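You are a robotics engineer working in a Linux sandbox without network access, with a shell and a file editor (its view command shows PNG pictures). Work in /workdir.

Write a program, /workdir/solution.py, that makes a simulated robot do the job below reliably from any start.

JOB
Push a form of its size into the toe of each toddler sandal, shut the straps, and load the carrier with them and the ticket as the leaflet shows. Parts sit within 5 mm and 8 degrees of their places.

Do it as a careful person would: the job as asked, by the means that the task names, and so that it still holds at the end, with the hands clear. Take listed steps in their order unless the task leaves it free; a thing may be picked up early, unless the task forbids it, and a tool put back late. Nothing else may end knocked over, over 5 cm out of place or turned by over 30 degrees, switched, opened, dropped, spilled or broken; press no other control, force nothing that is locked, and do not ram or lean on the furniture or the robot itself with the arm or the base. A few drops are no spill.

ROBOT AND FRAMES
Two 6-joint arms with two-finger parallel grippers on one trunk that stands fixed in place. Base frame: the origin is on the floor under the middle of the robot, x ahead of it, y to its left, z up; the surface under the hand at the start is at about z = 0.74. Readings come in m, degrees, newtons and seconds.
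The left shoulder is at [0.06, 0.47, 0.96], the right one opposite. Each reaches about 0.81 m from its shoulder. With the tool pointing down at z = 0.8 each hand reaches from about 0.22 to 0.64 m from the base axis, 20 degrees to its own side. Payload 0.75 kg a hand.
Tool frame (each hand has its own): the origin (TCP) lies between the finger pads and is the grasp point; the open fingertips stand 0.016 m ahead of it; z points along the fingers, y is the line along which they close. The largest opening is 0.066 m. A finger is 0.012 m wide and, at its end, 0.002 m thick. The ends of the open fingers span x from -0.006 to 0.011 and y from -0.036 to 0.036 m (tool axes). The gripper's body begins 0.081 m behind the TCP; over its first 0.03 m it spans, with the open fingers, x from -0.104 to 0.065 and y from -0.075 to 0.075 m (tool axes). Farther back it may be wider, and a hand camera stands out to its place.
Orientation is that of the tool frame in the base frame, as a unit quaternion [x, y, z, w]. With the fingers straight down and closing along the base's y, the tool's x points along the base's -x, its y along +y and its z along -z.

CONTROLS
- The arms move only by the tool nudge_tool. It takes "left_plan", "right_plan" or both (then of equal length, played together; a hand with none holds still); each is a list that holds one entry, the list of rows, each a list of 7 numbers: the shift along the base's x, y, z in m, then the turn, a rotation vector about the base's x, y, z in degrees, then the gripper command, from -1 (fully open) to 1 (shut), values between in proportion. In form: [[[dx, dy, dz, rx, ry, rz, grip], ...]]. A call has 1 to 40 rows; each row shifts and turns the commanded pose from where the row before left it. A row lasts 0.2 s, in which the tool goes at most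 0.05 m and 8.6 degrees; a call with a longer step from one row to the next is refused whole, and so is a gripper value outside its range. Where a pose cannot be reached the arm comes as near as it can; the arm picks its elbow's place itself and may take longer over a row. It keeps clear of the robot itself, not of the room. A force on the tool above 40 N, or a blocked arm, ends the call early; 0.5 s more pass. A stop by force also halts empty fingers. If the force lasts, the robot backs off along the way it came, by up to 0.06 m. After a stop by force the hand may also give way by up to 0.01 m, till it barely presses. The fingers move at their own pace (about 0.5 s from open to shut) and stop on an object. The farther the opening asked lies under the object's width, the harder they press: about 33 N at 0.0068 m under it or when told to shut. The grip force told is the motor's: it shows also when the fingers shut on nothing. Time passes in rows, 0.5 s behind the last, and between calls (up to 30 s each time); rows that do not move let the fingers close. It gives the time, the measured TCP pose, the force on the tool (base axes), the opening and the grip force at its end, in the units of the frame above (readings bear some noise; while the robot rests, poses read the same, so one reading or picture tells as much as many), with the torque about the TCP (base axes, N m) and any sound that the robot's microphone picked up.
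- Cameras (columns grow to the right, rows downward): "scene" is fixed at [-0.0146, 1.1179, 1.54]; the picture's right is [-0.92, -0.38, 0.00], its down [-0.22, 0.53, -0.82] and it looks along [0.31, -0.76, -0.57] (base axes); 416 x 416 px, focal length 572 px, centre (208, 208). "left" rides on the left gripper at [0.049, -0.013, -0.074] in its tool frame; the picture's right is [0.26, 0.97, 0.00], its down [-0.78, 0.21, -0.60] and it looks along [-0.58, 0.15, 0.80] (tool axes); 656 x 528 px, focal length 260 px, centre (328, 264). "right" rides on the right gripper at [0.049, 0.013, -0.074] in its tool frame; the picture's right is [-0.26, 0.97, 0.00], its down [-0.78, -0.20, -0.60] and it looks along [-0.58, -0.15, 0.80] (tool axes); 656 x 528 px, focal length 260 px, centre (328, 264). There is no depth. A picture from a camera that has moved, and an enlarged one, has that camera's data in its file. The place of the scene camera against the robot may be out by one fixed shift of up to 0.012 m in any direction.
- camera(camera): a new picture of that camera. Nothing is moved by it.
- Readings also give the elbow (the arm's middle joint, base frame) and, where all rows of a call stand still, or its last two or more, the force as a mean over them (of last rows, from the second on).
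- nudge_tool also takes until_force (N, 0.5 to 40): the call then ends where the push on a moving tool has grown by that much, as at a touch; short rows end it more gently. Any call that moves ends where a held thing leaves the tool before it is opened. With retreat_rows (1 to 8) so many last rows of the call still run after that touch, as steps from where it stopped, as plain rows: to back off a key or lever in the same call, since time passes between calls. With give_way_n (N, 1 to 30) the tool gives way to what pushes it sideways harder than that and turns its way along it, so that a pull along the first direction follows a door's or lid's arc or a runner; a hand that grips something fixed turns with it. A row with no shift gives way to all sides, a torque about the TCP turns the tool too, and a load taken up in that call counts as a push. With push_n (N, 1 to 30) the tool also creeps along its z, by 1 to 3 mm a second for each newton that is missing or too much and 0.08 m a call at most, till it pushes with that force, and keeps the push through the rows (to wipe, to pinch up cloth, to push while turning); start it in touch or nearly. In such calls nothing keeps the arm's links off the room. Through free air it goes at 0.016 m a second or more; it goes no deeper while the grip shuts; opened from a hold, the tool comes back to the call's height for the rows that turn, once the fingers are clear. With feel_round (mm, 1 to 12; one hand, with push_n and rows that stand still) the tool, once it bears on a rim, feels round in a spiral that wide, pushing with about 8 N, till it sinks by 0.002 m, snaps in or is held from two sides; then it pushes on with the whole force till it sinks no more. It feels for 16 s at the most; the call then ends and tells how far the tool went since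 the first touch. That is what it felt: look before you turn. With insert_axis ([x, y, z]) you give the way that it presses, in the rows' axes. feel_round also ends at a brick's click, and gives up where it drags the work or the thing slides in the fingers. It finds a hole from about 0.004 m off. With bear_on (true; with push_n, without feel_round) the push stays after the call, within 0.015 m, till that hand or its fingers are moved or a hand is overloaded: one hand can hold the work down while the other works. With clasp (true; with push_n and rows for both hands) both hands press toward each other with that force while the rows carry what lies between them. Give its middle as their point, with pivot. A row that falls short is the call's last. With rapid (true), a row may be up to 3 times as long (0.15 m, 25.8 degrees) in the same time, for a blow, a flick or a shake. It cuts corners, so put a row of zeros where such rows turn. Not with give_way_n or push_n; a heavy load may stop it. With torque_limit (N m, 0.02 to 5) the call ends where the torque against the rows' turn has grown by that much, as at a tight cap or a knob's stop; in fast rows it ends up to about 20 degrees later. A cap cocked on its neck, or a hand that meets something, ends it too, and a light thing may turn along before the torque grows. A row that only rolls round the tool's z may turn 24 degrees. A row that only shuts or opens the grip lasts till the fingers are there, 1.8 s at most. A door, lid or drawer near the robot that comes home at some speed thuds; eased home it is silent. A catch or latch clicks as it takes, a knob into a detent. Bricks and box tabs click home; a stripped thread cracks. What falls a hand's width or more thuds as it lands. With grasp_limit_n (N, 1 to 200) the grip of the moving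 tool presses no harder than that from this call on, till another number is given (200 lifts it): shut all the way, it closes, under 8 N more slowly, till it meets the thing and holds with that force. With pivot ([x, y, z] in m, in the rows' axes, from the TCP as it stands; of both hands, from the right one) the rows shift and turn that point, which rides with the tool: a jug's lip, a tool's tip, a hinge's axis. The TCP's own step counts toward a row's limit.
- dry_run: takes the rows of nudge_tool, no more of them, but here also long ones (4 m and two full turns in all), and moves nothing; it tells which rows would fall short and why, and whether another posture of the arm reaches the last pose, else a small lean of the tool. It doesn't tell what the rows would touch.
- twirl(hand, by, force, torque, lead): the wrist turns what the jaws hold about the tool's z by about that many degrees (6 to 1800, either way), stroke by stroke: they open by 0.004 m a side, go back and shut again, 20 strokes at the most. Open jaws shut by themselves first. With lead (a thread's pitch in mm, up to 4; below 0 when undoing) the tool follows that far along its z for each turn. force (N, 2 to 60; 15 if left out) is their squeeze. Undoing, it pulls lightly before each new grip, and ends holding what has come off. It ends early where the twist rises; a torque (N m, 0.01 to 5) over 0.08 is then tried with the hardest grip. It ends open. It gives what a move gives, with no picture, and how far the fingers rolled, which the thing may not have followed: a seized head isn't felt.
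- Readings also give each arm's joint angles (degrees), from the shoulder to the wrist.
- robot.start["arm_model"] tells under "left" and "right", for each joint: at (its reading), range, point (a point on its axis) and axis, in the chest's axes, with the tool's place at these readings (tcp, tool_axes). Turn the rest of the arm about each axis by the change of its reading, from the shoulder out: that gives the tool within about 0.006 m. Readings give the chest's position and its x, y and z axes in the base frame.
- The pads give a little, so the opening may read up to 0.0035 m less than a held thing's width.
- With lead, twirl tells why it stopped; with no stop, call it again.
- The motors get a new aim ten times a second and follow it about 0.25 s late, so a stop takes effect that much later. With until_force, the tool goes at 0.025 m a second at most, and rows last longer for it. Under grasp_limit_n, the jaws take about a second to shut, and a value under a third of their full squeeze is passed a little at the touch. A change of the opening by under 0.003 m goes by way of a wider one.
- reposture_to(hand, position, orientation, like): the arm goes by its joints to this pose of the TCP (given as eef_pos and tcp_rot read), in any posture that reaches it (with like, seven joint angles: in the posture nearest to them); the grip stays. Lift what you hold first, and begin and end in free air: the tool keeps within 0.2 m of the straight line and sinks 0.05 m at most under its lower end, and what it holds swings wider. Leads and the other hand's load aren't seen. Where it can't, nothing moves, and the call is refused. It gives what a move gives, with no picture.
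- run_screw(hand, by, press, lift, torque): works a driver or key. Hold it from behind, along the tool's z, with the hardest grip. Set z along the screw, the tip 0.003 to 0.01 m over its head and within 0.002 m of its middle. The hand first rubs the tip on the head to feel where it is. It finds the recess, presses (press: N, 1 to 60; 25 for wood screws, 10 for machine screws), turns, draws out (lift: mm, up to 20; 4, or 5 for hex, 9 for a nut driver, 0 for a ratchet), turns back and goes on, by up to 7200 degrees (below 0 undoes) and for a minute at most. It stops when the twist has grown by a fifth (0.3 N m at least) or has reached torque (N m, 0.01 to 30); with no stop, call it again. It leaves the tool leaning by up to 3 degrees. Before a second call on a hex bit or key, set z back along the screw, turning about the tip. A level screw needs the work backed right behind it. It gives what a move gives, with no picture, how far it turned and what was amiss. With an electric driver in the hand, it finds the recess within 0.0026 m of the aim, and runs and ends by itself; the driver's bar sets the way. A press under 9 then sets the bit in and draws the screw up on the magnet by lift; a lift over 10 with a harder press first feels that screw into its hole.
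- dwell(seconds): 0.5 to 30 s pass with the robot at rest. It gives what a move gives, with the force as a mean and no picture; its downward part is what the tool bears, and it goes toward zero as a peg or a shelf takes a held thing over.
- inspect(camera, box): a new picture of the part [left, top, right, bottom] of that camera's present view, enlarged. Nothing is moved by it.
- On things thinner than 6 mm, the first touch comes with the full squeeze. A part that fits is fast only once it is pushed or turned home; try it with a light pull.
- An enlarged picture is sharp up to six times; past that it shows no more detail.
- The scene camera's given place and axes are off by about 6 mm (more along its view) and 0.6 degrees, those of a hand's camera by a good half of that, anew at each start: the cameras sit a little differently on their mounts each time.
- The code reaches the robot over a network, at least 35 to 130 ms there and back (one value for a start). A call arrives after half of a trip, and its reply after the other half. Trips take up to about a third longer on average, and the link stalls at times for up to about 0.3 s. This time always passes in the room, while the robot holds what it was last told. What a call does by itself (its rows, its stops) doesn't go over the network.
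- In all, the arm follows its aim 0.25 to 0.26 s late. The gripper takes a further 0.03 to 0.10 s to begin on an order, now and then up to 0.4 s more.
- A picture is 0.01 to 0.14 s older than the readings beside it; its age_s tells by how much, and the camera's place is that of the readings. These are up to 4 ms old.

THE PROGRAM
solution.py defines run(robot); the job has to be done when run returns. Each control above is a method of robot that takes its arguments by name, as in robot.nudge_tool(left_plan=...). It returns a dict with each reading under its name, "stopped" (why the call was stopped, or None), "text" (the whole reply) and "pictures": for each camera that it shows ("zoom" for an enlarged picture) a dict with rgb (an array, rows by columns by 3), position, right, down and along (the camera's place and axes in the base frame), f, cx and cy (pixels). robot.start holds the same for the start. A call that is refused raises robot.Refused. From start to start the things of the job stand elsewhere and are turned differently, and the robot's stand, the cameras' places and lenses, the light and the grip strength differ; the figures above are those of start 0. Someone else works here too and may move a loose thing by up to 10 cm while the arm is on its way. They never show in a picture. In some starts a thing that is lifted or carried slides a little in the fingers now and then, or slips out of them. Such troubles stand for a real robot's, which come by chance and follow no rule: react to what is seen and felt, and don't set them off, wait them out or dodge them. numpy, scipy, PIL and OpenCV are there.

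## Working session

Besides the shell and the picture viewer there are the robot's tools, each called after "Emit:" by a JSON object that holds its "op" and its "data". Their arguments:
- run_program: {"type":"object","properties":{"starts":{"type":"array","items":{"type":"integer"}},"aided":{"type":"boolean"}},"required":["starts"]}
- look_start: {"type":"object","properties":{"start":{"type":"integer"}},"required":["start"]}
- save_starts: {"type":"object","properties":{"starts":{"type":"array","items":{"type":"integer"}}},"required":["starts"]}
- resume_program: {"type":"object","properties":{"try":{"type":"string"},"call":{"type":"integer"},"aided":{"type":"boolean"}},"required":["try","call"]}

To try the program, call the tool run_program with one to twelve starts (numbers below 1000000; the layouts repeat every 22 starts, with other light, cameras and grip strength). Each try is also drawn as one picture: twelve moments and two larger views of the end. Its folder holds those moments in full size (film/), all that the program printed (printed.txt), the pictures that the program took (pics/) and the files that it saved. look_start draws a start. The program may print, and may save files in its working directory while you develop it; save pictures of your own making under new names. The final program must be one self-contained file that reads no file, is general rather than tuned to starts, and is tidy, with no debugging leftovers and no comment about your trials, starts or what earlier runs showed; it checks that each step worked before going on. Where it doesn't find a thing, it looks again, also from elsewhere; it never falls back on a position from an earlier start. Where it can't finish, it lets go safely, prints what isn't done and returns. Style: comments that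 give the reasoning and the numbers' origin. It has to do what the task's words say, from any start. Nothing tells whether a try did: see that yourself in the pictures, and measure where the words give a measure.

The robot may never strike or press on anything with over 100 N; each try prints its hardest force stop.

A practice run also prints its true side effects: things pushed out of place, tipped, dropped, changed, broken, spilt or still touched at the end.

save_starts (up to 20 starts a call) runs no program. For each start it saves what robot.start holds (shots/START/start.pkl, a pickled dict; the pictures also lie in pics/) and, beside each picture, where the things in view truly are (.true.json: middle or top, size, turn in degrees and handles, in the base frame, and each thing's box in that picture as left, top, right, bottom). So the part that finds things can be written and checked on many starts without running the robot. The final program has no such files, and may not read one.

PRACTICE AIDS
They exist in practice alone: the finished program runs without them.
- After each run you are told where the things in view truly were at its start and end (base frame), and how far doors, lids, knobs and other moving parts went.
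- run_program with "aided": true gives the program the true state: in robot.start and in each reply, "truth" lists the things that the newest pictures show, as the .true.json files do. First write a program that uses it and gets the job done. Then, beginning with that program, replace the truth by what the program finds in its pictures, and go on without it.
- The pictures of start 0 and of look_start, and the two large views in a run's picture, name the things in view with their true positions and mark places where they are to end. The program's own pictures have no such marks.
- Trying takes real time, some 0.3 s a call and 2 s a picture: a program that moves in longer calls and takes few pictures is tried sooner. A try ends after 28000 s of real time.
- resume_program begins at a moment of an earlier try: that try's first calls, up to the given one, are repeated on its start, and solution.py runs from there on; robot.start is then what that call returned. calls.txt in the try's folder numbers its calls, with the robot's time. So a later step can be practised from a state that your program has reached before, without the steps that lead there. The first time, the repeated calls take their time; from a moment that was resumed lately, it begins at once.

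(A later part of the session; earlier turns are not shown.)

```bash
cd /workdir; cat src/p8_cell.py src/p6_things.py
```

```text
# ---------------------------------------------------------------- looking and getting about

# Heading, lean and side tilt (degrees, for the left hand) of the calibration views: spread so that every joint differs.
CALIBRATION_VIEWS = [(0, 10, -20), (-90, 10, 10), (170, -30, 0), (90, -10, -25), (-30, -15, 0)]
# Places (x, y, lean) for the left hand. The fingers hide much of the lower half of the picture, so it
# takes three lookouts to see one half of the table; the other three are for a second look.
LOOKOUTS = [(0.42, 0.09, 14), (0.32, 0.24, 2), (0.42, 0.38, 14)]
OTHER_LOOKOUTS = [(0.47, 0.22, 25), (0.36, 0.5, 8), (0.28, 0.06, 0)]
PARKED = (0.28, 0.46, 0)
FOUND = 0.85        # a score of identify(); things score above 1, and patches of like colour mostly under 0.75


def high_pose(arm, x, y, lean):
    return frame((x, y * arm.side, TABLE + 0.35), pointing(0, lean * DEG))


class Cell(Planner):
    """The two arms with their cameras, and what they have seen."""

    def __init__(self, robot):
        super().__init__([Arm(robot, "left"), Arm(robot, "right")])
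        self.robot, self.active = robot, None
        self.held, self.hold = None, None       # what the active hand holds, and the tool's pose in that thing's frame

    def look(self, arm, target=None, radius=None):
        """A picture of the hand's whole view, or of `radius` round the target."""
        if target is None:
            return View(arm, self.robot.camera(camera=arm.name)["pictures"][arm.name], True)
        wide = self.robot.start["pictures"][arm.name]
        size = np.array(wide["rgb"].shape[1::-1])
        local = apply(inv(arm.camera_pose(arm.joints)), target)
        half = size / 2 * np.clip(1.15 * radius / local[2] * wide["f"] / (size[1] / 2), 1 / 6, 1)
        centre = np.clip(local[:2] / local[2] * wide["f"] + (wide["cx"], wide["cy"]), half, size - half)
        corners = [int(value) for value in np.r_[centre - half, centre + half]]
        return View(arm, self.robot.inspect(camera=arm.name, box=corners)["pictures"]["zoom"], False)

    def travel(self, arm, goal):
        """Bring the hand to the goal. One arm works at a time; the other waits at its own side."""
        if self.active not in (None, arm):
            self.park()
        self.active = arm
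        if self.held:
            path = self.carrying_route(arm, self.held, self.hold, goal)
        else:
            path = self.route(arm, hand(arm.opening), arm.goal, goal, self.obstacles(), CLEAR_HEIGHT, 0.02)
        if not path:
            raise Failed(f"there is no free way for the {arm.name} arm")
        arm.follow(path)

    def park(self):
        if self.active:
            self.travel(self.active, high_pose(self.active, *PARKED))
            self.active = None

    def open_up(self, arm):
        """Lift the empty hand clear of everything and open it fully, which frees the camera's view."""
        if arm is self.active and hand(FULL_OPENING).lowest(arm.goal) < TABLE + CLEAR_HEIGHT:
            arm.move(*self.overhead(arm, hand(FULL_OPENING), arm.goal, CLEAR_HEIGHT))
        if arm.grip > -1:
            arm.set_opening(FULL_OPENING, grasp_limit_n=200)

    def look_round(self, arm, target, directions, radius=None):
        """Pictures of the target, taken as nearly along the directions as the arm can."""
        self.open_up(arm)
        poses, sights = (np.concatenate(found) for found in zip(*(self.viewpoints(arm, target, far) for far in (0.24, 0.29, 0.36))))
        if not len(poses):
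            raise Failed(f"the {arm.name} hand finds no place to look from")
        costs, views = 4 * np.linalg.norm(poses[:, :3, 3] - target, axis=1), []
        for direction in directions:
            way = np.abs(arm.solve(poses) - arm.wanted).max(axis=1)
            best = np.argmin(costs + np.arccos(np.clip(sights @ unit(direction), -1, 1)) + 0.15 * way)
            self.travel(arm, poses[best])
            views.append(self.look(arm, *((target, radius) if radius else ())))
            costs += np.maximum(30 * DEG - np.arccos(np.clip(sights @ sights[best], -1, 1)), 0) * 2       # the next from elsewhere
        return views

    def in_front(self, thing):
        """The parts of the things that may hide this one."""
        return [part for other in self.things if other not in (thing, self.carrier) and gap(other.pose, thing.pose)[0] < thing.radius + 0.15
                for part in other.placed]

    # -- calibration

    def first_sighting(self, arm):
        for place in [LOOKOUTS[0], (0.42, 0.02, 22), (0.36, 0.02, 5), (0.45, 0.2, 20)]:
            arm.swing(high_pose(arm, *place))
            view = self.look(arm)
            carrier = rough_carrier_pose(view)
            if carrier is None:
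                continue
            if self.carrier.pose is not None and abs(wrap(yaw_of(carrier) - yaw_of(self.carrier.pose))) > np.pi / 2:
                carrier = carrier @ HALF_TURN
            fit = fit_plate(view, carrier, (25, 12, 6, 3, 2))
            if fit:
                return view, carrier, fit
        raise Failed("the carrier is not to be seen")

    def calibrate(self):
        """The hands lie degrees off their readings. The carrier's outline, seen from all round, tells by how much."""
        sightings, places, views = [], [], []
        for arm in self.arms:
            arm.errors[:] = 0
            arm.set_opening(FULL_OPENING)
            arm.swing(high_pose(arm, *PARKED))
        for arm in self.arms:
            view, carrier, fit = self.first_sighting(arm)
            places = places or [carrier]
            sightings.append((arm, view.joints, 0, *fit))
            misfit, used = adjust(self.arms, sightings, places), 0
            for heading, lean, side in CALIBRATION_VIEWS:
                self.carrier.pose = places[0]
                self.leaflet_foot = self.carrier.beads[:, 0].max() + 0.015
                wish = frame(R=pointing(heading * arm.side * DEG, lean * DEG, side * arm.side * DEG))
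                options = [(gap(T, wish)[1] + 2 * aside, T) for aside in (0, 0.06, 0.12) for T in self.viewpoints(
                    arm, places[0][:3, 3] + (0, aside * arm.side, 0), 0.3, (heading + np.arange(-40, 41, 20)) * arm.side)[0]]
                if not options:
                    continue
                arm.swing(min(options, key=lambda option: option[0])[1])
                close = self.look(arm)
                fit = fit_plate(close, places[0], (30, 15, 8, 4, 2))
                if fit:
                    views.append(close)
                    sightings.append((arm, close.joints, 0, *fit))
                    misfit, used = adjust(self.arms, sightings, places), used + 1
            arm.swing(high_pose(arm, *PARKED))
            if used < 4 or misfit.max() > 4:
                raise Failed("the views of the carrier do not agree")
        # The plate's outline is the same either way round; the white ticket holder tells which it is.
        rim = self.carrier.at(np.eye(4)).holder_beads[:, :3]
        for view in views:
            view.pose = view.arm.camera_pose(view.joints)
        self.carrier.pose = max(places[0], places[0] @ HALF_TURN,
                                key=lambda T: is_table(self.carrier.at(T).colours_in(views, rim)).mean())

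    # -- finding things

    def track_carrier(self, views):
        """Follow the carrier, and its load with it, to where the views show it."""
        carrier = self.carrier
        views = sorted(views, key=lambda view: -shown(view, carrier))[:3]
        for slack in 0, 0.12:
            with self.supposing():
                if slack:
                    guesses = [carrier.at(carrier.pose @ frame(R=rot(2, turn * DEG))) for turn in range(-40, 41, 4)]
                    self.move_carrier(search(views, guesses, slack)[0][1].pose)
                for reaches in (14, 8, 4), (8, 4, 2):       # the load, which hides part of the plate, moves along in between
                    pose, share, length = fit_outline(views, carrier, reaches, hiding=self.in_front(carrier))
                    self.move_carrier(pose)
            if share > 0.45 and length > 0.25:
                return self.move_carrier(pose)
        raise Failed("the carrier is not where it was")

    def support(self, place):
        """The height of what a thing stands on at this place (x, y)."""
        return TABLE + 0.01 * bool(np.all(np.abs(apply(inv(self.carrier.pose), (*place, TABLE))[:2]) < PLATE_HALF))

    def find(self, wanted, views):
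        """Give each of the wanted things, which are alike in colour, its place; None where there is none for it."""
        kinds, places, spots = list({thing.name: thing for thing in wanted}.values()), [], []
        loaded = [apply(thing.pose, thing.parts[0]) for thing in self.load if isinstance(thing, Sandal)]
        for view in views:
            for place in blobs(view, kinds[0]):
                if all(np.linalg.norm(place - other) > 0.03 for other in places) and not any(within(sole, place, 0) for sole in loaded):
                    places.append(place)
        found = [identify(views, kinds, flat(*place, 0, self.support(place) + kinds[0].rest)) for place in places]
        for options in sorted(filter(None, found), key=lambda options: -options[0][0]):
            if all(gap(options[0][1].pose, other[0][1].pose)[0] > 0.04 for other in spots):
                spots.append(options)
        best = [[max((option for option in options if option[1].name == thing.name), key=lambda option: option[0], default=(0, thing))
                 for options in spots] for thing in wanted]
        # The spare forms lie beyond the leaflet's foot.
        scores = np.array([[score and score - 5 * max(seen.pose[0, 3] - self.leaflet_foot - 0.08 * (seen.name == "ticket"), 0)
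                            for score, seen in row] for row in best])
        for thing in wanted:
            thing.pose = None
        for row, column in zip(*linear_sum_assignment(scores, maximize=True)):
            if scores[row, column] > FOUND:
                wanted[row].pose = best[row][column][1].pose

    def survey(self):
        """Look over the whole table and find all that is not on the carrier yet."""
        groups = [[thing for thing in group if thing not in self.load]
                  for group in (self.sandals[:2], self.sandals[2:], self.forms, [self.ticket])]
        views = []
        for lookouts in LOOKOUTS, OTHER_LOOKOUTS:
            for arm in sorted(self.arms, key=lambda arm: arm is not self.active):
                self.open_up(arm)
                for place in lookouts:
                    self.travel(arm, high_pose(arm, *place))
                    views.append(self.look(arm))
            if lookouts is LOOKOUTS:
                self.track_carrier(views)
            for group in filter(None, groups):
                self.find(group, views)
            groups = [group for group in groups if any(thing.pose is None for thing in group)]
            if not groups:
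                break
        if self.ticket.pose is not None and self.support(self.ticket.pose[:2, 3]) == TABLE:
            self.stand.pose = raised(self.ticket.pose, -Ticket.rest)
        if self.floor is None:
            self.floor = np.vstack([thing.beads for thing in self.things if thing not in (self.stand, self.ticket)])


# ---------------------------------------------------------------- room to move

# The hand behind the fingers (mm, tool axes), measured in pictures of one hand taken by the other:
# rail, camera, camera bracket, motor, wrist. Each is grown by 4 mm, since it swings more than the tips do.
HAND_BODY = [box((x0 - 4, x1 + 4), (-y - 4, y + 4), (4 - near, -4 - far)) * MM for x0, x1, y, near, far in [
    (-30, 22, 75, 68, 90), (22, 66, 25, 62, 100), (-120, -42, 25, 92, 145), (-42, 28, 32, 90, 200), (-45, 45, 45, 160, 245)]]
TIP_EDGE = mm((-4, 0, 16), (8, 0, 16))


class Solid:
    """A union of convex parts, kept as their face planes."""

    def __init__(self, parts=()):
        self.corners, self.faces = np.vstack([np.zeros((0, 3)), *parts]), []
        for part in parts:
            planes = ConvexHull(part).equations
            alike = np.triu(planes[:, :3] @ planes[:, :3].T > 0.997, 1).any(axis=0)
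            self.faces.append(planes[~alike].astype(np.float32))

    def joined(self, other, pose):
        both = Solid()
        both.corners = np.vstack([self.corners, apply(pose, other.corners)])
        both.faces = self.faces + [(planes @ inv(pose)).astype(np.float32) for planes in other.faces]
        return both

    def lowest(self, poses):
        poses = np.asarray(poses)
        return (poses[..., 2, :3] @ self.corners.T).min(axis=-1) + poses[..., 2, 3]

    def room(self, poses, beads, enough=0.03):
        """At each pose, the distance to the nearest of the beads (x, y, z, radius), up to `enough`."""
        shape, poses = np.shape(poses)[:-2], np.reshape(poses, (-1, 4, 4))
        room = np.full(len(poses), enough)
        low, high = self.corners.min(axis=0) - enough, self.corners.max(axis=0) + enough
        for first in range(0, len(poses), 50):
            some = poses[first:first + 50]
            local = ((beads[:, :3] - some[:, None, :3, 3]) @ some[:, :3, :3]).astype(np.float32)
            which, bead = np.nonzero(np.all((local > low) & (local < high), axis=-1))
            points = np.vstack([local[which, bead].T, np.ones(len(bead), np.float32)])
            distances = np.min([(planes @ points).max(axis=0) for planes in self.faces], axis=0)
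            np.minimum.at(room, first + which, distances - beads[bead, 3])
        return room.reshape(shape)


@functools.lru_cache(None)
def hand_solid(opening_mm):
    fingers = finger_parts(opening_mm * MM)
    return Solid([piece for finger in fingers for piece in (finger[:8], finger[4:])] + HAND_BODY)


def hand(opening):
    return hand_solid(round(opening / MM))


BODY = Solid(HAND_BODY)


def beads(line, radius, step):
    """Balls (x, y, z, radius) strung along a polyline."""
    points = resample(np.asarray(line, float), step, closed=False)
    return np.c_[points, np.full(len(points), radius)]


def ring(half_x, half_y, z):
    return [(x * half_x, y * half_y, z) for x, y in [(1, 1), (-1, 1), (-1, -1), (1, -1), (1, 1)]]


def tips_at(point, R):
    """The tool's pose with the lower corner of the fingertips' edge at the point; near upright, its middle."""
    share = np.clip(0.5 - 3 * R[2, 0], 0, 1)
    return frame(point - R @ (TIP_EDGE[0] + share * (TIP_EDGE[1] - TIP_EDGE[0])), R)


def leaning(lean, turned):
    """The tips swung toward +x by `lean`, with the hand's camera facing +x or, if `turned`, -x."""
    return pointing(np.pi, -lean) if turned else pointing(0, lean)


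def awkwardness(lean, turned):
    """A hand is best tilted some 20 degrees with its camera underneath: the long bracket is then out of the way."""
    return abs((-lean if turned else lean) - 20 * DEG) / (40 * DEG)


# ---------------------------------------------------------------- things

class Thing:
< truncated lines 292-303 >
...""Of these (hold, cost), keep those in which the hand's body is well off the table."""
        self.holds, self.hold_costs = map(np.array, zip(*(entry for entry in holds if BODY.lowest(entry[0]) > 8 * MM)))

    @property
    def beads(self):
        return np.c_[apply(self.pose, self.own_beads[:, :3]), self.own_beads[:, 3]]

    @property
    def outlines(self):
        """Sets of convex parts whose silhouettes show, each with the tests for the colours inside and outside."""
        return [(self.parts, self.colours)]

    @property
    def bulk(self):
        return self.parts

    @property
    def placed(self):
        return [apply(self.pose, part) for part in self.bulk]

    @property
    def middle(self):
        corners = np.vstack(self.parts)
        return (corners.min(axis=0) + corners.max(axis=0)) / 2

    @property
    def radius(self):
        return np.linalg.norm(np.vstack(self.bulk) - self.middle, axis=1).max()

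    def solid(self):
        return Solid(self.bulk)

    def colours_in(self, views, points):
        return np.vstack([view.colours_at(apply(self.pose, points)) for view in views])

    def evidence(self, views):
        """What speaks for this pose besides the silhouette."""
        if self.pale is None:
            return 0
        pale, deep = (self.colours_in(views, points).min(axis=1) for points in (self.pale, self.deep))
        return 0.4 * (pale.mean() - deep.mean()) if len(pale) and len(deep) else 0

    def at(self, pose):
        moved = copy.copy(self)
        moved.pose = pose
        return moved


WALL_PINCHES = [(2.62, 15), (1.7, 33)]     # places along COLLAR, and the angle at which the wall lies between the pads


class Sandal(Thing):
    approach_opening, grip_force, held_opening = 0.026, 200, (0.002, 0.009)
    play = np.r_[2 * MM, 1 * MM, 2 * MM, 0.02, 0.04, 0.06]

    def __init__(self, size, foot, pose=None):
        self.size, self.foot, self.pose, self.scale = size, foot, pose, SCALE[size]
        self.name = f"sandal {size} {'L' if foot > 0 else 'R'}"
        self.parts, self.strap = sandal_parts(size, foot), STRAP_OPEN
        self.form = None                            # the form in it, with its pose in the sandal's frame
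        self.stuffed = self.latched = False         # whether its form is known to be home, and its strap to have caught
        self.colours = SANDAL_COLOUR[size], is_ground
        collar = COLLAR(np.linspace(-3, 3, 25))
        seam = at_height(collar * (1.113, 0.98, 1) + (4.1, 0, 0), 16.6)
        arch = rounded(0, 180, 25, 3.65, 2.2)
        lines = [beads(collar, 3, 4), beads([collar[0], seam[0]], 3, 3), beads([collar[-1], seam[-1]], 3, 3),
                 beads((2 * collar + seam) / 3, 1.5, 7), beads((collar + 2 * seam) / 3, 1.5, 7),
                 beads([(-80, 0, 36), (-92, 0, 43)], 6, 5),                                     # pull tab
                 *[beads([(0, y, 19), (18, y, 19)], 2.5, 4) for y in (-35, 35)],                # hinge and catch
                 beads(np.c_[np.full(25, VAMP_EDGE + 1), arch * (34, 37.5) + (0, 13.6)], 1.7, 3)]
        self.pale = collar * self.scale * MM
        self.deep = np.vstack([box((-40, -20, 0), (-12, 12), [FOOTBED]), box((62, 68), (-12, 0, 12), [32])]) * self.scale * MM
        sole, toe = self.parts[:2]
        self.piping = [(self.pale[k:k + 3, None] + 3 * self.scale * MM * BALL).reshape(-1, 3) for k in range(0, 24, 2)]
        self.piping += strips(toe.reshape(-1, 13, 3), 2)
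        self.body_beads = np.vstack([np.vstack(lines) * self.scale * MM,
                                     np.c_[np.vstack([sole[30:90], toe[:-13:2]]), np.zeros(132)]])
        # One finger inside the heel wall and one outside, 16 mm down from its edge: a thin wall between
        # flat pads can take the full squeeze, and neither strap nor toe is covered.
        # The pads' middle is 2 mm toward the camera. With the camera behind the heel, it sees more of the sandal.
        holds = []
        for (place, heading), side, lean, turned in itertools.product(WALL_PINCHES, (1, -1), np.arange(-50, 51, 10) * DEG, (0, 1)):
            pinched = frame(COLLAR(-side * place) * self.scale * MM - mm(0, 0, 8), rot(2, side * heading * DEG) @ leaning(lean, turned))
            holds.append((pinched @ frame(mm(-2, 0, -7)), awkwardness(lean, turned) + 1.5 * (place < 2) + 2 * turned))
        self.offer(holds)

    @property
    def own_beads(self):
        line = strap_points(self.size, self.foot, self.strap, np.vstack([STRAP_LINE, STRAP_TAB]))
        return np.vstack([self.body_beads] + [beads(line + mm(x * self.scale, 0, 0), 1.5 * MM, 4 * MM) for x in (-9.5, 0, 9.5)])

    @property
    def form_home(self):
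        """The pose of a form whose nose has met the end of the toe, measured in close-ups."""
        return self.pose @ frame(mm(40, 0, FOOTBED) * self.scale)

    @property
    def outlines(self):
        """The yellow pair's cream piping hardly shows against the table, but well against the inside."""
        return super().outlines + [(self.piping, (is_pale, is_deep))] * (self.size == 21)

    @property
    def bulk(self):
        return self.parts + strap_parts(self.size, self.foot, self.strap)

    def strap_angle(self, views):
        """How far the strap is open, to about 6 degrees: it is pale but for a dark stripe along its outside."""
        line = resample(STRAP_LINE[2:], 3, closed=False)

        def score(angle):
            middle = strap_points(self.size, self.foot, angle, line)
            outward = np.cross(np.gradient(middle, axis=0), (self.foot, 0, 0))
            total = 0
            for view in views:
                outside = np.sum((apply(inv(self.pose), view.pose[:3, 3]) - middle) * outward, axis=1) > 0
                across = np.array([(-8.5, 8.5, -13.5, 0 if facing else 13.5) for facing in outside]) * self.scale * MM
                pixels = view.project(apply(self.pose, middle[:, None] + across[..., None] * (1, 0, 0)))
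                seen = lookup(view.fingers, pixels.reshape(-1, 2)).reshape(-1, 4).max(axis=1) == 0
                total += np.nansum(sample(view.image, pixels).min(axis=-1).clip(0.3, 0.6)[seen] @ (1, 1, -1, -1))
            return total

        return max(np.arange(0, 126, 2) * DEG, key=score)


class Form(Thing):
    # The walls slope, so that a hard squeeze shoots the form out of the fingers.
    grip_force, colours = 8, (is_black, is_not_black)

    def __init__(self, size, pose=None):
        self.size, self.pose, self.scale, self.name = size, pose, SCALE[size], f"form {size}"
        shell = form_shell(size)
        self.parts, self.width = strips(shell, 2), 0.0516 * self.scale
        self.solid = Solid([shell.reshape(-1, 3)])
        self.approach_opening = self.width + 0.013
        self.held_opening = 0.7 * self.width, self.width + 0.002
        self.pale = box((-34, -31, -28), (-3, 0, 3), [33]) * self.scale * MM        # the size label
        self.deep = box((22, 26, 30), (-4, 0, 4), [14]) * self.scale * MM
        self.own_beads = np.vstack([np.c_[self.solid.corners, np.zeros(len(self.solid.corners))], beads(shell[-1], 0, 2.5 * MM)])
        # Across the widest place, just above the rim, where the walls are steepest.
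        self.offer((tips_at(mm(-4 * self.scale, 0, 2), leaning(lean, turned)), awkwardness(lean, turned))
                   for lean in np.arange(-45, 46, 5) * DEG for turned in (0, 1) if awkwardness(lean, turned) < 1.05)

    @property
    def outlines(self):
        return [(self.parts, (is_glossy_black, is_not_black)), ([FORM_LABEL * self.scale * MM], (is_pale, is_glossy_black))]


class Ticket(Thing):
    """The origin is at the middle of the lower edge, x square to the card. Both faces are printed alike."""
    name, approach_opening, grip_force, held_opening = "ticket", FULL_OPENING, 12, (0.038, 0.056)
    parts, rest = [box((-1, 1), (-27, 27), (0, 75)) * MM], 0.0075      # in its stand
    own_beads = np.vstack([beads([(0, -26, z), (0, 26, z)], 1, 6) for z in np.linspace(1, 74, 12)]) * MM

    def __init__(self, pose=None):
        self.pose, self.colours = pose, (is_orange, is_not_orange)
        # By the side edges: only so can the hand lie back toward its shoulder, which the far stand needs.
        self.offer((frame(mm(0, 0, z), pointing((face + skew) * DEG, lean * DEG)), (skew / 10) ** 2 + abs(lean - 40) / 40 + (z - 62) / 10)
                   for face in (0, 180) for skew in range(-30, 31, 5) for lean in range(10, 71, 5) for z in (62, 69))

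    def evidence(self, views):
        """The blue stand shows under it."""
        colours = self.colours_in(views, box((-20, 0, 20), (-35, 35), [0]) * MM)
        return 1.2 * is_plate(colours).mean() - 0.6 if len(colours) else 0


class Stand(Thing):
    name = "ticket stand"
    colours = is_plate, is_table
    parts = [box((-25, 25), (-40, 40), (0, 8)) * MM, box((-9, 9), (-32, 32), (0, 24)) * MM]
    own_beads = np.vstack([beads(ring(25, 40, 8), 0, 7), beads(ring(9, 32, 24), 0, 7)]) * MM


SLOT_DEPTH = 0.016      # of the ticket's stand and of its holder


class Holder(Thing):
    """The white block on the carrier that takes the ticket; the origin is at the bottom of its slot."""
    name, colours, parts = "ticket holder", (is_grey, is_plate), [box((-9, 9), (-32, 32), (0, 16)) * MM]


class Carrier(Thing):
    name, colours = "carrier", (is_plate, is_table)
    # Where the sandals' origins and the ticket's lower edge belong, measured in calibrated close-ups.
    pockets = {(24, 1): frame(mm(-12, 157.5, 7)), (24, -1): frame(mm(-12, 45.5, 7)),
               (21, 1): frame(mm(-20.2, -58, 7)), (21, -1): frame(mm(-20.2, -158.5, 7))}
    slot = frame(mm(90.1, -108.1, 12))
    parts = [np.vstack([at_height(plate_outline()[0][::2], z) for z in (0, PLATE_TOP)]), apply(slot, Holder.parts[0])]
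    own_beads = np.vstack([beads(ring(108, 210, 12), 0, 7), beads(ring(9, 32, 16) + slot[:3, 3] / MM, 0, 5)]) * MM

    @property
    def holder_beads(self):
        return self.beads[self.own_beads[:, 2] > PLATE_TOP + MM]

    def place_of(self, sandal):
        return self.pose @ self.pockets[sandal.size, sandal.foot]


# ---------------------------------------------------------------- finding things

class Patch:
    """What a view shows round a point, redrawn as a map on the level plane through it."""

    def __init__(self, view, centre, cells, cell, hiding):
        self.eye, self.level, self.cell = view.pose[:3, 3], centre[2], cell
        self.size, self.corner = np.array([cells, cells]), centre[:2] - cells * cell / 2
        x, y = np.meshgrid(*(self.corner[:, None] + (np.arange(cells) + 0.5) * cell))
        pixels = view.project(np.dstack([x, y, np.full_like(x, self.level)]))
        self.seen = lookup(view.fingers, pixels.reshape(-1, 2)).reshape(cells, cells) + covered(self, hiding) == 0
        self.colours = np.nan_to_num(sample(view.image, pixels))

    def project(self, points):
        rays = points - self.eye
        return (self.eye[:2] + rays[:, :2] * (self.level - self.eye[2]) / np.minimum(rays[:, 2:], -0.01) - self.corner) / self.cell


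def search(views, guesses, slack, hiding=()):
    """Slide the silhouette of each guess (a thing at a pose; all about one place) over the views, by up to `slack`.

    Returns each guess's best (score, thing), the best first. A silhouette that is full of the thing's
    colour in all views, with none of it round about, scores 1.
    """
    first = guesses[0]
    cell, centre = first.radius / 30, apply(first.pose, first.middle)
    border = int(slack / cell) + 1
    patches = [Patch(view, centre, 90 + 2 * border, cell, hiding) for view in views]
    maps = [[(test(patch.colours) & patch.seen).astype(np.float32) for test in first.colours] for patch in patches]
    found = []
    for thing in guesses:
        scores, shown, parts = 0, 0, thing.placed
        for patch, (own, ground) in zip(patches, maps):
            inside = covered(patch, parts)[border:-border, border:-border].astype(np.float32)
            around = cv2.dilate(inside, np.ones((11, 11), np.uint8)) - inside
            inside, around = inside / max(inside.sum(), 1), around / max(around.sum(), 1)
            scores += cv2.matchTemplate(own - ground / 2, inside, cv2.TM_CCORR) - cv2.matchTemplate(own, around, cv2.TM_CCORR)
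            shown += np.sum(inside * patch.seen[border:-border, border:-border])
        _, score, _, at = cv2.minMaxLoc(scores / max(shown, 0.4))
        thing = thing.at(shifted(thing.pose, np.r_[np.subtract(at, border) * cell, 0]))
        found.append((score + thing.evidence(views), thing))
    return sorted(found, key=lambda entry: -entry[0])


def shown(view, thing):
    """The share of the thing that is in the picture and not behind the fingers."""
    return np.mean(lookup(view.fingers, view.project(thing.beads[:, :3])) == 0)


def blobs(view, thing):
    """Where on the table there are patches of the thing's colour that are about as large as it."""
    mask = (thing.colours[0](cv2.GaussianBlur(view.image, (0, 0), 1)) & (view.fingers == 0)).astype(np.uint8)
    _, _, stats, centres = cv2.connectedComponentsWithStats(cv2.morphologyEx(mask, cv2.MORPH_CLOSE, np.ones((5, 5), np.uint8)))
    radius = thing.radius
    for area, place in zip(stats[1:, cv2.CC_STAT_AREA], view.on_plane(centres[1:], TABLE + thing.rest + thing.middle[2])):
        span = radius * view.focal / apply(inv(view.pose), place)[2]
        around = view.colours_at(at_height(place[:2] + (radius + 0.02) * rounded(0, 345, 24, 2), TABLE))
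        # Only within the arms' reach, and not on the floor or on the robot's own platform.
        if (0.15 < area / span ** 2 < 5 and 0.2 < place[0] < 0.85 and abs(place[1]) < 0.7
                and np.sum(is_table(around) | is_plate(around)) > len(around) / 4):
            yield place[:2]


def refine(views, thing, freedom=ON_TABLE, about=None, hiding=()):
    """Fit the thing to the views, and score the fit by area and edges: (score, thing)."""
    pose, share, _ = fit_outline(views, thing, (9, 6, 4, 2), freedom, about, hiding)
    return search(views, [thing.at(pose)], 0, hiding)[0][0] + share / 2, thing.at(pose)


def identify(views, kinds, pose, turns=24):
    """Which of the kinds stands with its middle near the pose's origin, and how: the best few (score, thing)."""
    guesses = [thing.at(pose @ frame(R=rot(2, 2 * np.pi * k / turns)) @ frame(-thing.middle * (1, 1, 0)))
               for thing in kinds for k in range(turns)]
    views = sorted((view for view in views if shown(view, guesses[0]) > 0.5),
                   key=lambda view: gap(view.pose, pose)[0] - shown(view, guesses[0]))[:3]
    distinct = []
    for score, thing in search(views, guesses, 0.03) if views else []:
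        if score > 0.3 and all(thing.name != other.name or gap(thing.pose, other.pose)[1] > 40 * DEG for other in distinct):
            distinct.append(thing)
    return sorted((refine(views, thing) for thing in distinct[:4]), key=lambda entry: -entry[0])
```

```bash
cd /workdir; cat src/p7_plan.py
```

```text
# ---------------------------------------------------------------- planning

# Choices are made by cost: 1 is about a 20 degree tilt of the hand, a joint at the end of its range, or 3.5 mm of room.
STOP_COST = 3           # of putting a thing down on the way, to take it up anew
CLEAR_HEIGHT = 0.125    # above the table: over the open straps, which are the tallest things
CARRYING_HEIGHT = 0.02
# The fingers go down behind a form nearly shut. Wider apart (size 24), they cradle its rounded rear and centre it.
ENTRY_OPENING, CRADLE_OPENING = 0.004, 0.024
FORM_ATTITUDES = [(roll * DEG, pitch * DEG) for roll in (16, 9, 0, -7, 22) for pitch in (9, 18, 0)]


def risk(room):
    """The cost of passing something this closely; the hand's scatter is about a millimetre."""
    return 10 * np.exp(-np.maximum(room, -0.01) / (1.5 * MM))


def strain(arm, ways):
    """For each row of poses, a cost for coming near the ends of the working range; infinite beyond them."""
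    margin = arm.margin(ways).min(axis=-1)
    return np.where(margin > 0.5 * DEG, np.exp(-margin / (4 * DEG)), np.inf)


def approach(T):
    """The way out from a hold: up till the tips are free, then back along the fingers, so that the camera sees the thing."""
    return np.stack([T, raised(T, 0.012), raised(T, 0.025), backed(raised(T, 0.025), 0.04)], axis=-3)


def way_out(solid, T, obstacles, axes, rise):
    """Climb from T in small steps, each time stepping aside (along `axes`) to where there is most room.

    Returns the poses and the least room on the way. Backward, it is the way in.
    """
    sidesteps = np.array(list(itertools.product((0, -2, 2, -4, -6), (0, -1, 1), [3.0]))) * MM
    penalty = 0.12 * np.linalg.norm(sidesteps[:, :2], axis=1)
    way, least = [T], solid.room(T, obstacles, 0.012)
    while way[-1][2, 3] < T[2, 3] + rise and least > -2 * MM:
        options = np.repeat(way[-1][None], len(sidesteps), axis=0)
        options[:, :3, 3] += sidesteps @ axes.T
        room = solid.room(options, obstacles, 0.008)
        best = np.argmax(room - penalty)
        way.append(options[best])
        least = min(least, room[best])
    return way, least


def first_touch(solid, T, direction, beads):
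    """The pose at which the solid first touches the beads, coming along the direction through T."""
    line = np.array([shifted(T, step * np.asarray(direction)) for step in np.arange(-0.03, 0.02, 0.5 * MM)])
    return line[np.argmin(np.maximum(solid.room(line, beads, 0.003), 0))]


def spread_out(poses, points):
    """Where the points lie, seen from above, with each of the poses."""
    return points @ poses[:, :2, :3].transpose(0, 2, 1) + poses[:, None, :2, 3]


def within(corners, points, margin):
    """Whether the points lie in the convex hull of the corners, seen from above and widened by the margin."""
    edges = ConvexHull(corners[:, :2]).equations
    return np.all(points[..., :2] @ edges[:, :2].T + edges[:, 2] < margin, axis=-1)


def slants(headings, leans, sides):
    """Hand orientations (from angles in degrees) with their costs."""
    return [(pointing(heading * DEG, lean * DEG, side * DEG), abs(lean - 10) / 50 + abs(side) / 40)
            for heading, lean, side in itertools.product(headings, leans, sides)]


def tip_ways(pose, points, orientations):
    """For each of the (orientation, cost), the poses that lead the fingertips along points of the frame `pose`, and the costs."""
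    hands = np.array([tips_at(np.zeros(3), R) for R, _ in orientations])
    return pose @ np.array([frame(point) for point in points]) @ hands[:, None], [cost for _, cost in orientations]


class Planner:
    """Chooses arms, holds and ways, from where the things are believed to be."""

    def __init__(self, arms):
        self.arms, self.carrier, self.stand, self.ticket = arms, Carrier(), Stand(), Ticket()
        self.sandals = [Sandal(*key) for key in Carrier.pockets]
        self.forms = [Form(sandal.size) for sandal in self.sandals]
        self.load = []                  # what rides on the carrier
        self.leaflet_foot = np.inf
        self.floor = None               # points where things have stood: between them there is surely table

    @property
    def things(self):
        return [thing for thing in [self.carrier, self.stand, self.ticket, *self.sandals, *self.forms] if thing.pose is not None]

    def obstacles(self, *without, near=None):
        found = np.vstack([np.zeros((0, 4))] + [thing.beads for thing in self.things if thing not in without])
        return found if near is None else found[np.linalg.norm(found[:, :3] - near[:3, 3], axis=1) < 0.3]

    def move_carrier(self, pose):
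        motion = pose @ inv(self.carrier.pose)
        for thing in [self.carrier] + self.load:
            thing.pose = motion @ thing.pose

    @contextlib.contextmanager
    def supposing(self):
        """Try out changes to the things, and undo them afterward."""
        before, load = [(thing, dict(vars(thing))) for thing in self.things], list(self.load)
        try:
            yield
        finally:
            self.load = load
            for thing, state in before:
                thing.__dict__ = state

    # -- getting about

    def past_leaflet(self, solid, poses):
        """How far the solid sticks out beyond a plane that leans back by 25 degrees, in front of the leaflet."""
        normal = np.array([1, 0, -np.tan(25 * DEG)])
        levels = normal @ np.asarray(poses)[..., :3, :]
        return (levels[..., :3] @ solid.corners.T).max(axis=-1) + levels[..., 3] - normal @ (self.leaflet_foot, 0, TABLE)

    def overhead(self, arm, solid, T, height):
        """Poses from T up to where the solid is `height` above the table, then back from the leaflet."""
        up = raised(T, max(TABLE + height - solid.lowest(T), 0))
        inward = unit((arm.shoulder - up[:3, 3]) * (1, 1, 0))
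        up = next((U for U in (shifted(up, inward * step) for step in (0, 0.01, 0.025, 0.05)) if arm.margin(U) > 0), up)
        return [up, shifted(up, (-max(self.past_leaflet(solid, up) + 0.015, 0), 0, 0))]

    def route(self, arm, solid, start, goal, obstacles, least_height, clearance):
        """Joint angles up, across and down to the goal, no higher than it takes to pass everything; None if there is no way."""
        for height in np.arange(least_height, 0.3, 0.012):
            out, back = (self.overhead(arm, solid, T, height) for T in (start, goal))
            try:
                legs = arm.straight_path(start, out, 0.015), arm.straight_path(goal, [goal] + back, 0.015)
            except Failed:
                continue
            across = arm.joint_path(legs[0][-1], legs[1][-1])
            poses = [arm.tool_pose(q) for q in across]
            if (solid.lowest(poses).min() > TABLE + least_height - 0.007 and self.past_leaflet(solid, poses).max() < 0.005
                    and solid.room(poses, obstacles).min() > clearance):
                return legs[0] + across + legs[1][-2::-1]
        return None

    def carrying_route(self, arm, thing, hold, goal):
        """The route on which a slip would do least harm.

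        What falls under 3 cm stays upright. So the thing is turned and brought near while it is low over free
        table, and only then lifted over what is in the way.
        """
        solid, obstacles = hand(arm.opening).joined(thing.solid, inv(hold)), self.obstacles(thing)

        def leg(start, end):
            return self.route(arm, solid, start, end, obstacles, CARRYING_HEIGHT, 0.012)

        def harm(path):
            poses = [arm.tool_pose(q) for q in path]
            motion = [np.dot(gap(*pair), (1, 0.3)) for pair in zip(poses, poses[1:])]
            return motion @ np.interp(solid.lowest(poses[1:]) - TABLE, (0.03, 0.06), (0.15, 1))

        here, there = arm.goal @ inv(hold), goal @ inv(hold)
        places = here[:2, 3] + box(np.arange(-0.3, 0.31, 0.03), np.arange(-0.6, 0.61, 0.03), [0])[:, :2]
        halts = np.array([flat(*place, yaw_of(there), TABLE + CARRYING_HEIGHT) for place in places[within(self.floor, places, 0)]]) @ hold
        halts = halts[arm.margin(halts) > 2 * DEG]
        detours = np.linalg.norm(halts[:, None, :2, 3] - [arm.goal[:2, 3], goal[:2, 3]], axis=-1)
        halts, detours = (array[solid.room(halts, obstacles) > 0.014] for array in (halts, detours))
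        chosen = {index for weights in [(0.2, 1), (1, 1), (1, 0.2)] for index in np.argsort(detours @ weights)[:4]}
        legs = [(leg(arm.goal, halts[index]), leg(halts[index], goal)) for index in chosen]
        return min(filter(None, [leg(arm.goal, goal)] + [first + last for first, last in legs if first and last]), key=harm, default=None)

    def viewpoints(self, arm, target, distance, headings=range(-180, 180, 15)):
        """Reachable tool poses, high above the things, whose camera sees the target well clear of the fingers.

        Returns the poses and the lines of sight.
        """
        mount, solid = arm.camera_mount(), hand(FULL_OPENING)
        turns = np.array([R for R, _ in slants(headings, range(-45, 31, 10), range(-30, 31, 10))])
        sights = turns @ mount[:3, :3] @ unit(np.array([0, -0.4, 1]))
        poses = np.array([frame(target - distance * sight - R @ mount[:3, 3], R) for R, sight in zip(turns, sights)])
        usable = ((arm.margin(poses) > 3 * DEG) & (solid.lowest(poses) > TABLE + CLEAR_HEIGHT)
                  & (self.past_leaflet(solid, poses) < -0.015))
        return poses[usable], sights[usable]

    # -- carrying things

    def reach_costs(self, thing, poses):
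        """The cost of each arm (second last axis) and hold (last axis) with the thing at the poses, were it alone."""
        holds = poses[..., None, :, :] @ thing.holds
        ways = np.stack([holds, raised(holds, 0.07), approach(holds)[..., -1, :, :]], axis=-3)
        return np.stack([strain(arm, ways) for arm in self.arms], axis=-2) + thing.hold_costs / 2

    def accesses(self, thing, pose, wanted=True):
        """For each arm and hold, the cost of taking the thing up from this pose or putting it down there."""
        costs = np.where(wanted, self.reach_costs(thing, pose), np.inf)
        usable = np.isfinite(costs).any(axis=0)
        obstacles = np.vstack([self.obstacles(thing, near=pose), thing.at(pose).beads])
        room = hand(thing.approach_opening).room(approach(pose @ thing.holds[usable]), obstacles, 0.012).min(axis=1, initial=1)
        costs[:, usable] += np.where(room > 1.5 * MM, risk(room), np.inf)
        return costs

    def stops(self, thing):
        """Free places to put a thing down on the way, and the room round them."""
        poses = np.array([flat(x, y, yaw * DEG) for x in np.arange(0.24, 0.7, 0.025) for y in np.arange(-0.55, 0.56, 0.025)
                          for yaw in range(0, 360, 30)]) @ frame(-thing.middle * (1, 1, 0))
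        feet = spread_out(poses, thing.solid.corners[ConvexHull(thing.solid.corners[:, :2]).vertices])
        on_plate = np.all(np.abs(apply(inv(self.carrier.pose), poses[:, :3, 3])[:, :2]) < PLATE_HALF, axis=1)
        usable = within(self.floor, feet, 0.01).all(axis=1) & (feet[..., 0].max(axis=1) < self.leaflet_foot - 0.02)
        on_top = raised(poses[usable & on_plate], PLATE_TOP)
        poses = poses[usable & ~on_plate]
        room = thing.solid.room(poses, self.obstacles(thing)[::3], 0.04)
        if isinstance(thing, Sandal):       # the carrier's top may be the only free place that both arms reach
            on_top = on_top[self.stands_level(thing, on_top)]
            others = np.vstack([self.obstacles(thing, self.carrier)[::3], self.carrier.holder_beads])
            poses, room = np.r_[poses, on_top], np.r_[room, thing.solid.room(on_top, others, 0.04)]
        return poses[room > 0.012], room[room > 0.012]

    def stands_level(self, sandal, poses):
        """Whether the plate between the pockets bears the sole for 20 mm on all sides of its middle."""
        sole = box(np.linspace(-70, 70, 21), np.linspace(-28, 28, 7), [0]) * sandal.scale * MM
        points = spread_out(inv(self.carrier.pose) @ poses, sole)
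        borne = np.all(np.abs(points) < PLATE_HALF - 0.005, axis=-1)
        for other in self.sandals:
            borne &= ~within(apply(Carrier.pockets[other.size, other.foot], other.parts[0][::2]), points, 0.006)
        reaches = np.where(borne[..., None], sole[:, :2] @ rounded(0, 330, 12, 2).T, 0)
        return reaches.max(axis=1).min(axis=1) > 0.02

    def transfer(self, thing, goals):
        """How to bring the thing to its use, given what each arm and hold costs there.

        Returns the cost, the arm and the hold to take it with, and where to put it down on the way (or None).
        """
        picks = self.accesses(thing, thing.pose)
        cost, choice, stop = (picks + goals).min(), picks + goals, None
        if cost > picks.min() + goals.min() + STOP_COST:
            stops, room = self.stops(thing)
            extra = STOP_COST + np.linalg.norm(stops[:, :3, 3] - thing.pose[:3, 3], axis=1) + (0.04 - room) / 0.03
            there = self.reach_costs(thing, stops)
            least = (picks + there).min(axis=(1, 2)) + (there + goals).min(axis=(1, 2)) + extra
            for k in np.argsort(least)[:200]:
                if least[k] > cost - 0.2:
                    break
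                there = self.accesses(thing, stops[k], np.isfinite(picks) | np.isfinite(goals))
                total = (picks + there).min() + (there + goals).min() + extra[k]
                if total < cost:
                    cost, choice, stop = total, picks + there, stops[k]
        arm, index = np.unravel_index(choice.argmin(), choice.shape)
        return cost, self.arms[arm], thing.holds[index], stop

    def insertion(self, arm, form, sandal, hold, limit=15):
        """The cheapest way to bring a held form into the mouth of the toe: (cost, tool poses from the release upward).

        The fingers have to pass between the heel wall's posts and the open strap, which takes the hand
        rolled away from the strap or leaning well back. The form is let go 3 mm above the footbed.
        """
        best = limit, None
        solid = hand(form.width + 2 * MM).joined(form.solid, inv(hold))
        obstacles = self.obstacles(form, near=sandal.pose)
        for roll, pitch in FORM_ATTITUDES:
            R = rot(1, pitch) @ rot(0, -sandal.foot * roll)
            height = FOOTBED * sandal.scale * MM + 3 * MM - form.solid.lowest(frame(R=R))
            releases = np.array([sandal.pose @ frame(((nose - FORM_HALF_LENGTH) * sandal.scale * MM, y * MM, height), R) @ hold
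                                 for nose in (34, 37, 40, 43) for y in (0, -1.5, 1.5)])
            if arm.margin(releases[0]) < 0 or BODY.lowest(releases[0]) < TABLE + PLATE_TOP + 5 * MM:
                continue
            room = solid.room(releases, obstacles, 0.006)
            fuss = abs(roll) / (20 * DEG) + abs(pitch) / (30 * DEG)
            if 2 * risk(room.max()) + fuss > best[0]:
                continue
            way, room = way_out(solid, releases[room.argmax()], obstacles, sandal.pose[:3, :3], 0.054)
            cost = 2 * risk(room) + fuss + strain(arm, way[::3] + [raised(way[-1], 0.02)])
            if cost < best[0]:
                best = cost, way
        return best if best[1] else (np.inf, None)

    def insertions(self, form, sandal):
        """For each arm and hold, the cost of the insertion that it allows; those far above the best are left out."""
        costs = np.full((len(self.arms), len(form.holds)), np.inf)
        for index, k in itertools.product(np.argsort(form.hold_costs), range(len(self.arms))):
            limit = min(costs.min() + STOP_COST + 1, 15)
            costs[k, index] = self.insertion(self.arms[k], form, sandal, form.holds[index], limit)[0]
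        return costs

    # -- strokes with the fingertips

    def stroke(self, ways, costs, openings, obstacles, onward=(0, 0, 0)):
        """The cheapest of the ways (rows of tool poses, with an opening for each): (cost, arm, poses).

        The arm must also be able to go `onward` from the last pose, and to lift off.
        """
        last = shifted(ways[:, -1:], onward)
        ends = np.concatenate([raised(ways[:, :1], 0.03), ways, last, raised(last, 0.06)], axis=1)
        costs = np.array([strain(arm, ends) for arm in self.arms]) + costs
        costs[:, BODY.lowest(ways).min(axis=1) < TABLE + PLATE_TOP + 5 * MM] = np.inf
        openings, best = np.broadcast_to(openings, ways.shape[1]), (np.inf, None, None)
        for index in np.argsort(costs.min(axis=0))[:80]:
            if costs[:, index].min() >= best[0]:
                break
            room = min(hand(opening).room(ways[index, openings == opening], obstacles, 0.012).min() for opening in set(openings))
            if (cost := costs[:, index].min() + risk(room)) < best[0]:
                best = cost, self.arms[costs[:, index].argmin()], ways[index]
        return best

    def form_stroke(self, sandal, form):
        """Down between the heel wall and the form (3 poses), a nudge (3), back to open wider (1), and on to home.

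        There is only room to go down with the fingers leaning over the form. But so they would bear down on its
        lip and swing it round, so they lean the other way while they nudge it.
        """
        x, y, _ = apply(inv(sandal.pose) @ form.pose, mm(-FORM_HALF_LENGTH, 0, 0) * sandal.scale) / sandal.scale / MM
        x = min(x, -17)
        tips = mm((x - 3, y, 72), (x - 4, y, 53), (x - 6.5, y, 42), (x, y, 39), (x + 8, y, 37), (x + 20, y, 37),
                  (x + 15, y, 36), *np.linspace((x + 22, y / 2, 35), (6, 0, 35), 3)) * sandal.scale
        ways, costs = [], []
        for turned, entry, lean, side in itertools.product((0, 1), range(-35, 16, 10), range(-15, 36, 10), range(-15, 16, 5)):
            # The finger is a wedge: its two edges slope by 21 and 11 degrees. Leans are taken from its middle line.
            leans = np.r_[[entry] * 3, np.array([0.6, 0.25]) * (entry - lean) + lean, [lean] * 5] + (-5 if turned else 5)
            turns = [rot(0, side * DEG) @ leaning(angle * DEG, turned) for angle in leans]
            ways.append([sandal.pose @ frame(tip - R @ TIP_EDGE[turned], R) for tip, R in zip(tips, turns)])
            costs.append(max(15 - lean, 0) / 10 + abs(lean - entry) / 80 + abs(side) / 10)
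        openings = [ENTRY_OPENING] * 6 + [CRADLE_OPENING * sandal.scale] * 4
        costs += risk(hand(ENTRY_OPENING).room(np.array(ways)[:, 2], form.beads, 0.012))
        obstacles = np.vstack([sandal.beads, self.obstacles(form, sandal, near=sandal.pose)])
        obstacles[:len(sandal.body_beads), 3] -= 2 * MM     # a brush against the heel wall only shifts the sandal in its pocket
        return self.stroke(np.array(ways), costs, openings, obstacles)

    def strap_stroke(self, sandal):
        """Down outside the strap, then round its hinge with it, to just over its crown as it lies shut."""
        arc = [HINGE + radius * np.array([np.cos(angle * DEG), np.sin(angle * DEG)])
               for angle, radius in [(52, 68), (70, 66), (90, 65), (110, 64), (125, 64)]]
        outside = 96 + 0.8 * max(sandal.strap - STRAP_OPEN, 0) / DEG
        line = np.array([(outside, 110), (outside, 74), *arc, (-6, 68)])
        tips = np.c_[np.full(len(line), np.mean(STRAP_EDGES)), line * (-sandal.foot, 1)] * sandal.scale * MM
        obstacles = np.vstack([self.obstacles(sandal, near=sandal.pose), sandal.beads[:len(sandal.body_beads)]])
        return self.stroke(*tip_ways(sandal.pose, tips, slants(range(0, 360, 30), range(-20, 51, 10), range(-30, 31, 10))), 0, obstacles)

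    def carrier_stroke(self, shift):
        """Push the carrier at its end by a shift (in its own frame); two open fingers keep it from turning."""
        swept = np.array([self.carrier.pose @ frame(share * shift) @ inv(self.carrier.pose) for share in (0.5, 1)])
        others = self.obstacles(self.carrier, *self.load)
        if min(thing.solid.room(swept @ thing.pose, others).min() for thing in [self.carrier] + self.load) < 0.008:
            return np.inf, None, None
        edge = -shift / abs(shift[1]) * PLATE_HALF[1] + (0, 0, 0.005)       # in line with the carrier's middle
        clear = mm(0, -np.sign(shift[1]), 0)
        tips = [edge + 22 * clear + (0, 0, z) for z in (0.09, 0.06, 0.035, 0.015, 0)] + [edge + 12 * clear]
        return self.stroke(*tip_ways(self.carrier.pose, tips, slants((-90, 90), range(-40, 46, 5), (-3, 0, 3))), FULL_OPENING,
                           self.obstacles(self.carrier), self.carrier.pose[:3, :3] @ (shift - 10 * clear))

    # -- where the carrier should stand

    def seating_cost(self, sandal):
        goals = self.accesses(sandal, self.carrier.place_of(sandal))
        return goals.min() + max(self.transfer(sandal, goals)[0] - 3 * STOP_COST, 0) if goals.min() < np.inf else np.inf

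    def stuffing_cost(self, sandal):
        """The cost of all that is to be done to the sandal once it is in its pocket."""
        with self.supposing():
            sandal.pose = self.carrier.place_of(sandal)
            form = Form(sandal.size, sandal.pose @ frame(mm(-8, 0, FOOTBED * sandal.scale)))
            return self.insertions(form, sandal).min() + self.form_stroke(sandal, form)[0] + self.strap_stroke(sandal)[0]

    def ticket_plan(self):
        """The cost, the arm, the hold and the ticket's pose in the holder; it may face either way."""
        picks = self.accesses(self.ticket, self.ticket.pose)
        places = [self.carrier.pose @ Carrier.slot @ turn for turn in (np.eye(4), HALF_TURN)]
        costs = np.array([picks + self.accesses(self.ticket, place) for place in places])
        place, arm, index = np.unravel_index(costs.argmin(), costs.shape)
        return costs.min(), self.arms[arm], self.ticket.holds[index], inv(self.carrier.pose) @ places[place]

    def best_shift(self, cost_of, easy):
        """How far to push the carrier along, if the next stage is not easy where it stands.

        Between the arms, the far side of the table is at the very end of their reach.
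        """
        best, best_shift = cost_of(), None
        for length, slant, way in itertools.product((25, 50, 75, 100, 130), (0, -0.25, 0.25), (1, -1)) if best > easy else []:
            shift = mm(slant, way, 0) * length
            cost = 1 + 15 * length * MM + 2 * abs(slant)
            if cost + easy / 2 < best and (self.carrier.pose[:3, :3] @ shift)[0] < 0.008:       # not toward the leaflet
                cost += self.carrier_stroke(shift)[0]
                with self.supposing():
                    self.move_carrier(self.carrier.pose @ frame(shift))
                    if cost + easy / 2 < best and (cost := cost + cost_of()) < best:
                        best, best_shift = cost, shift
        return best_shift
```

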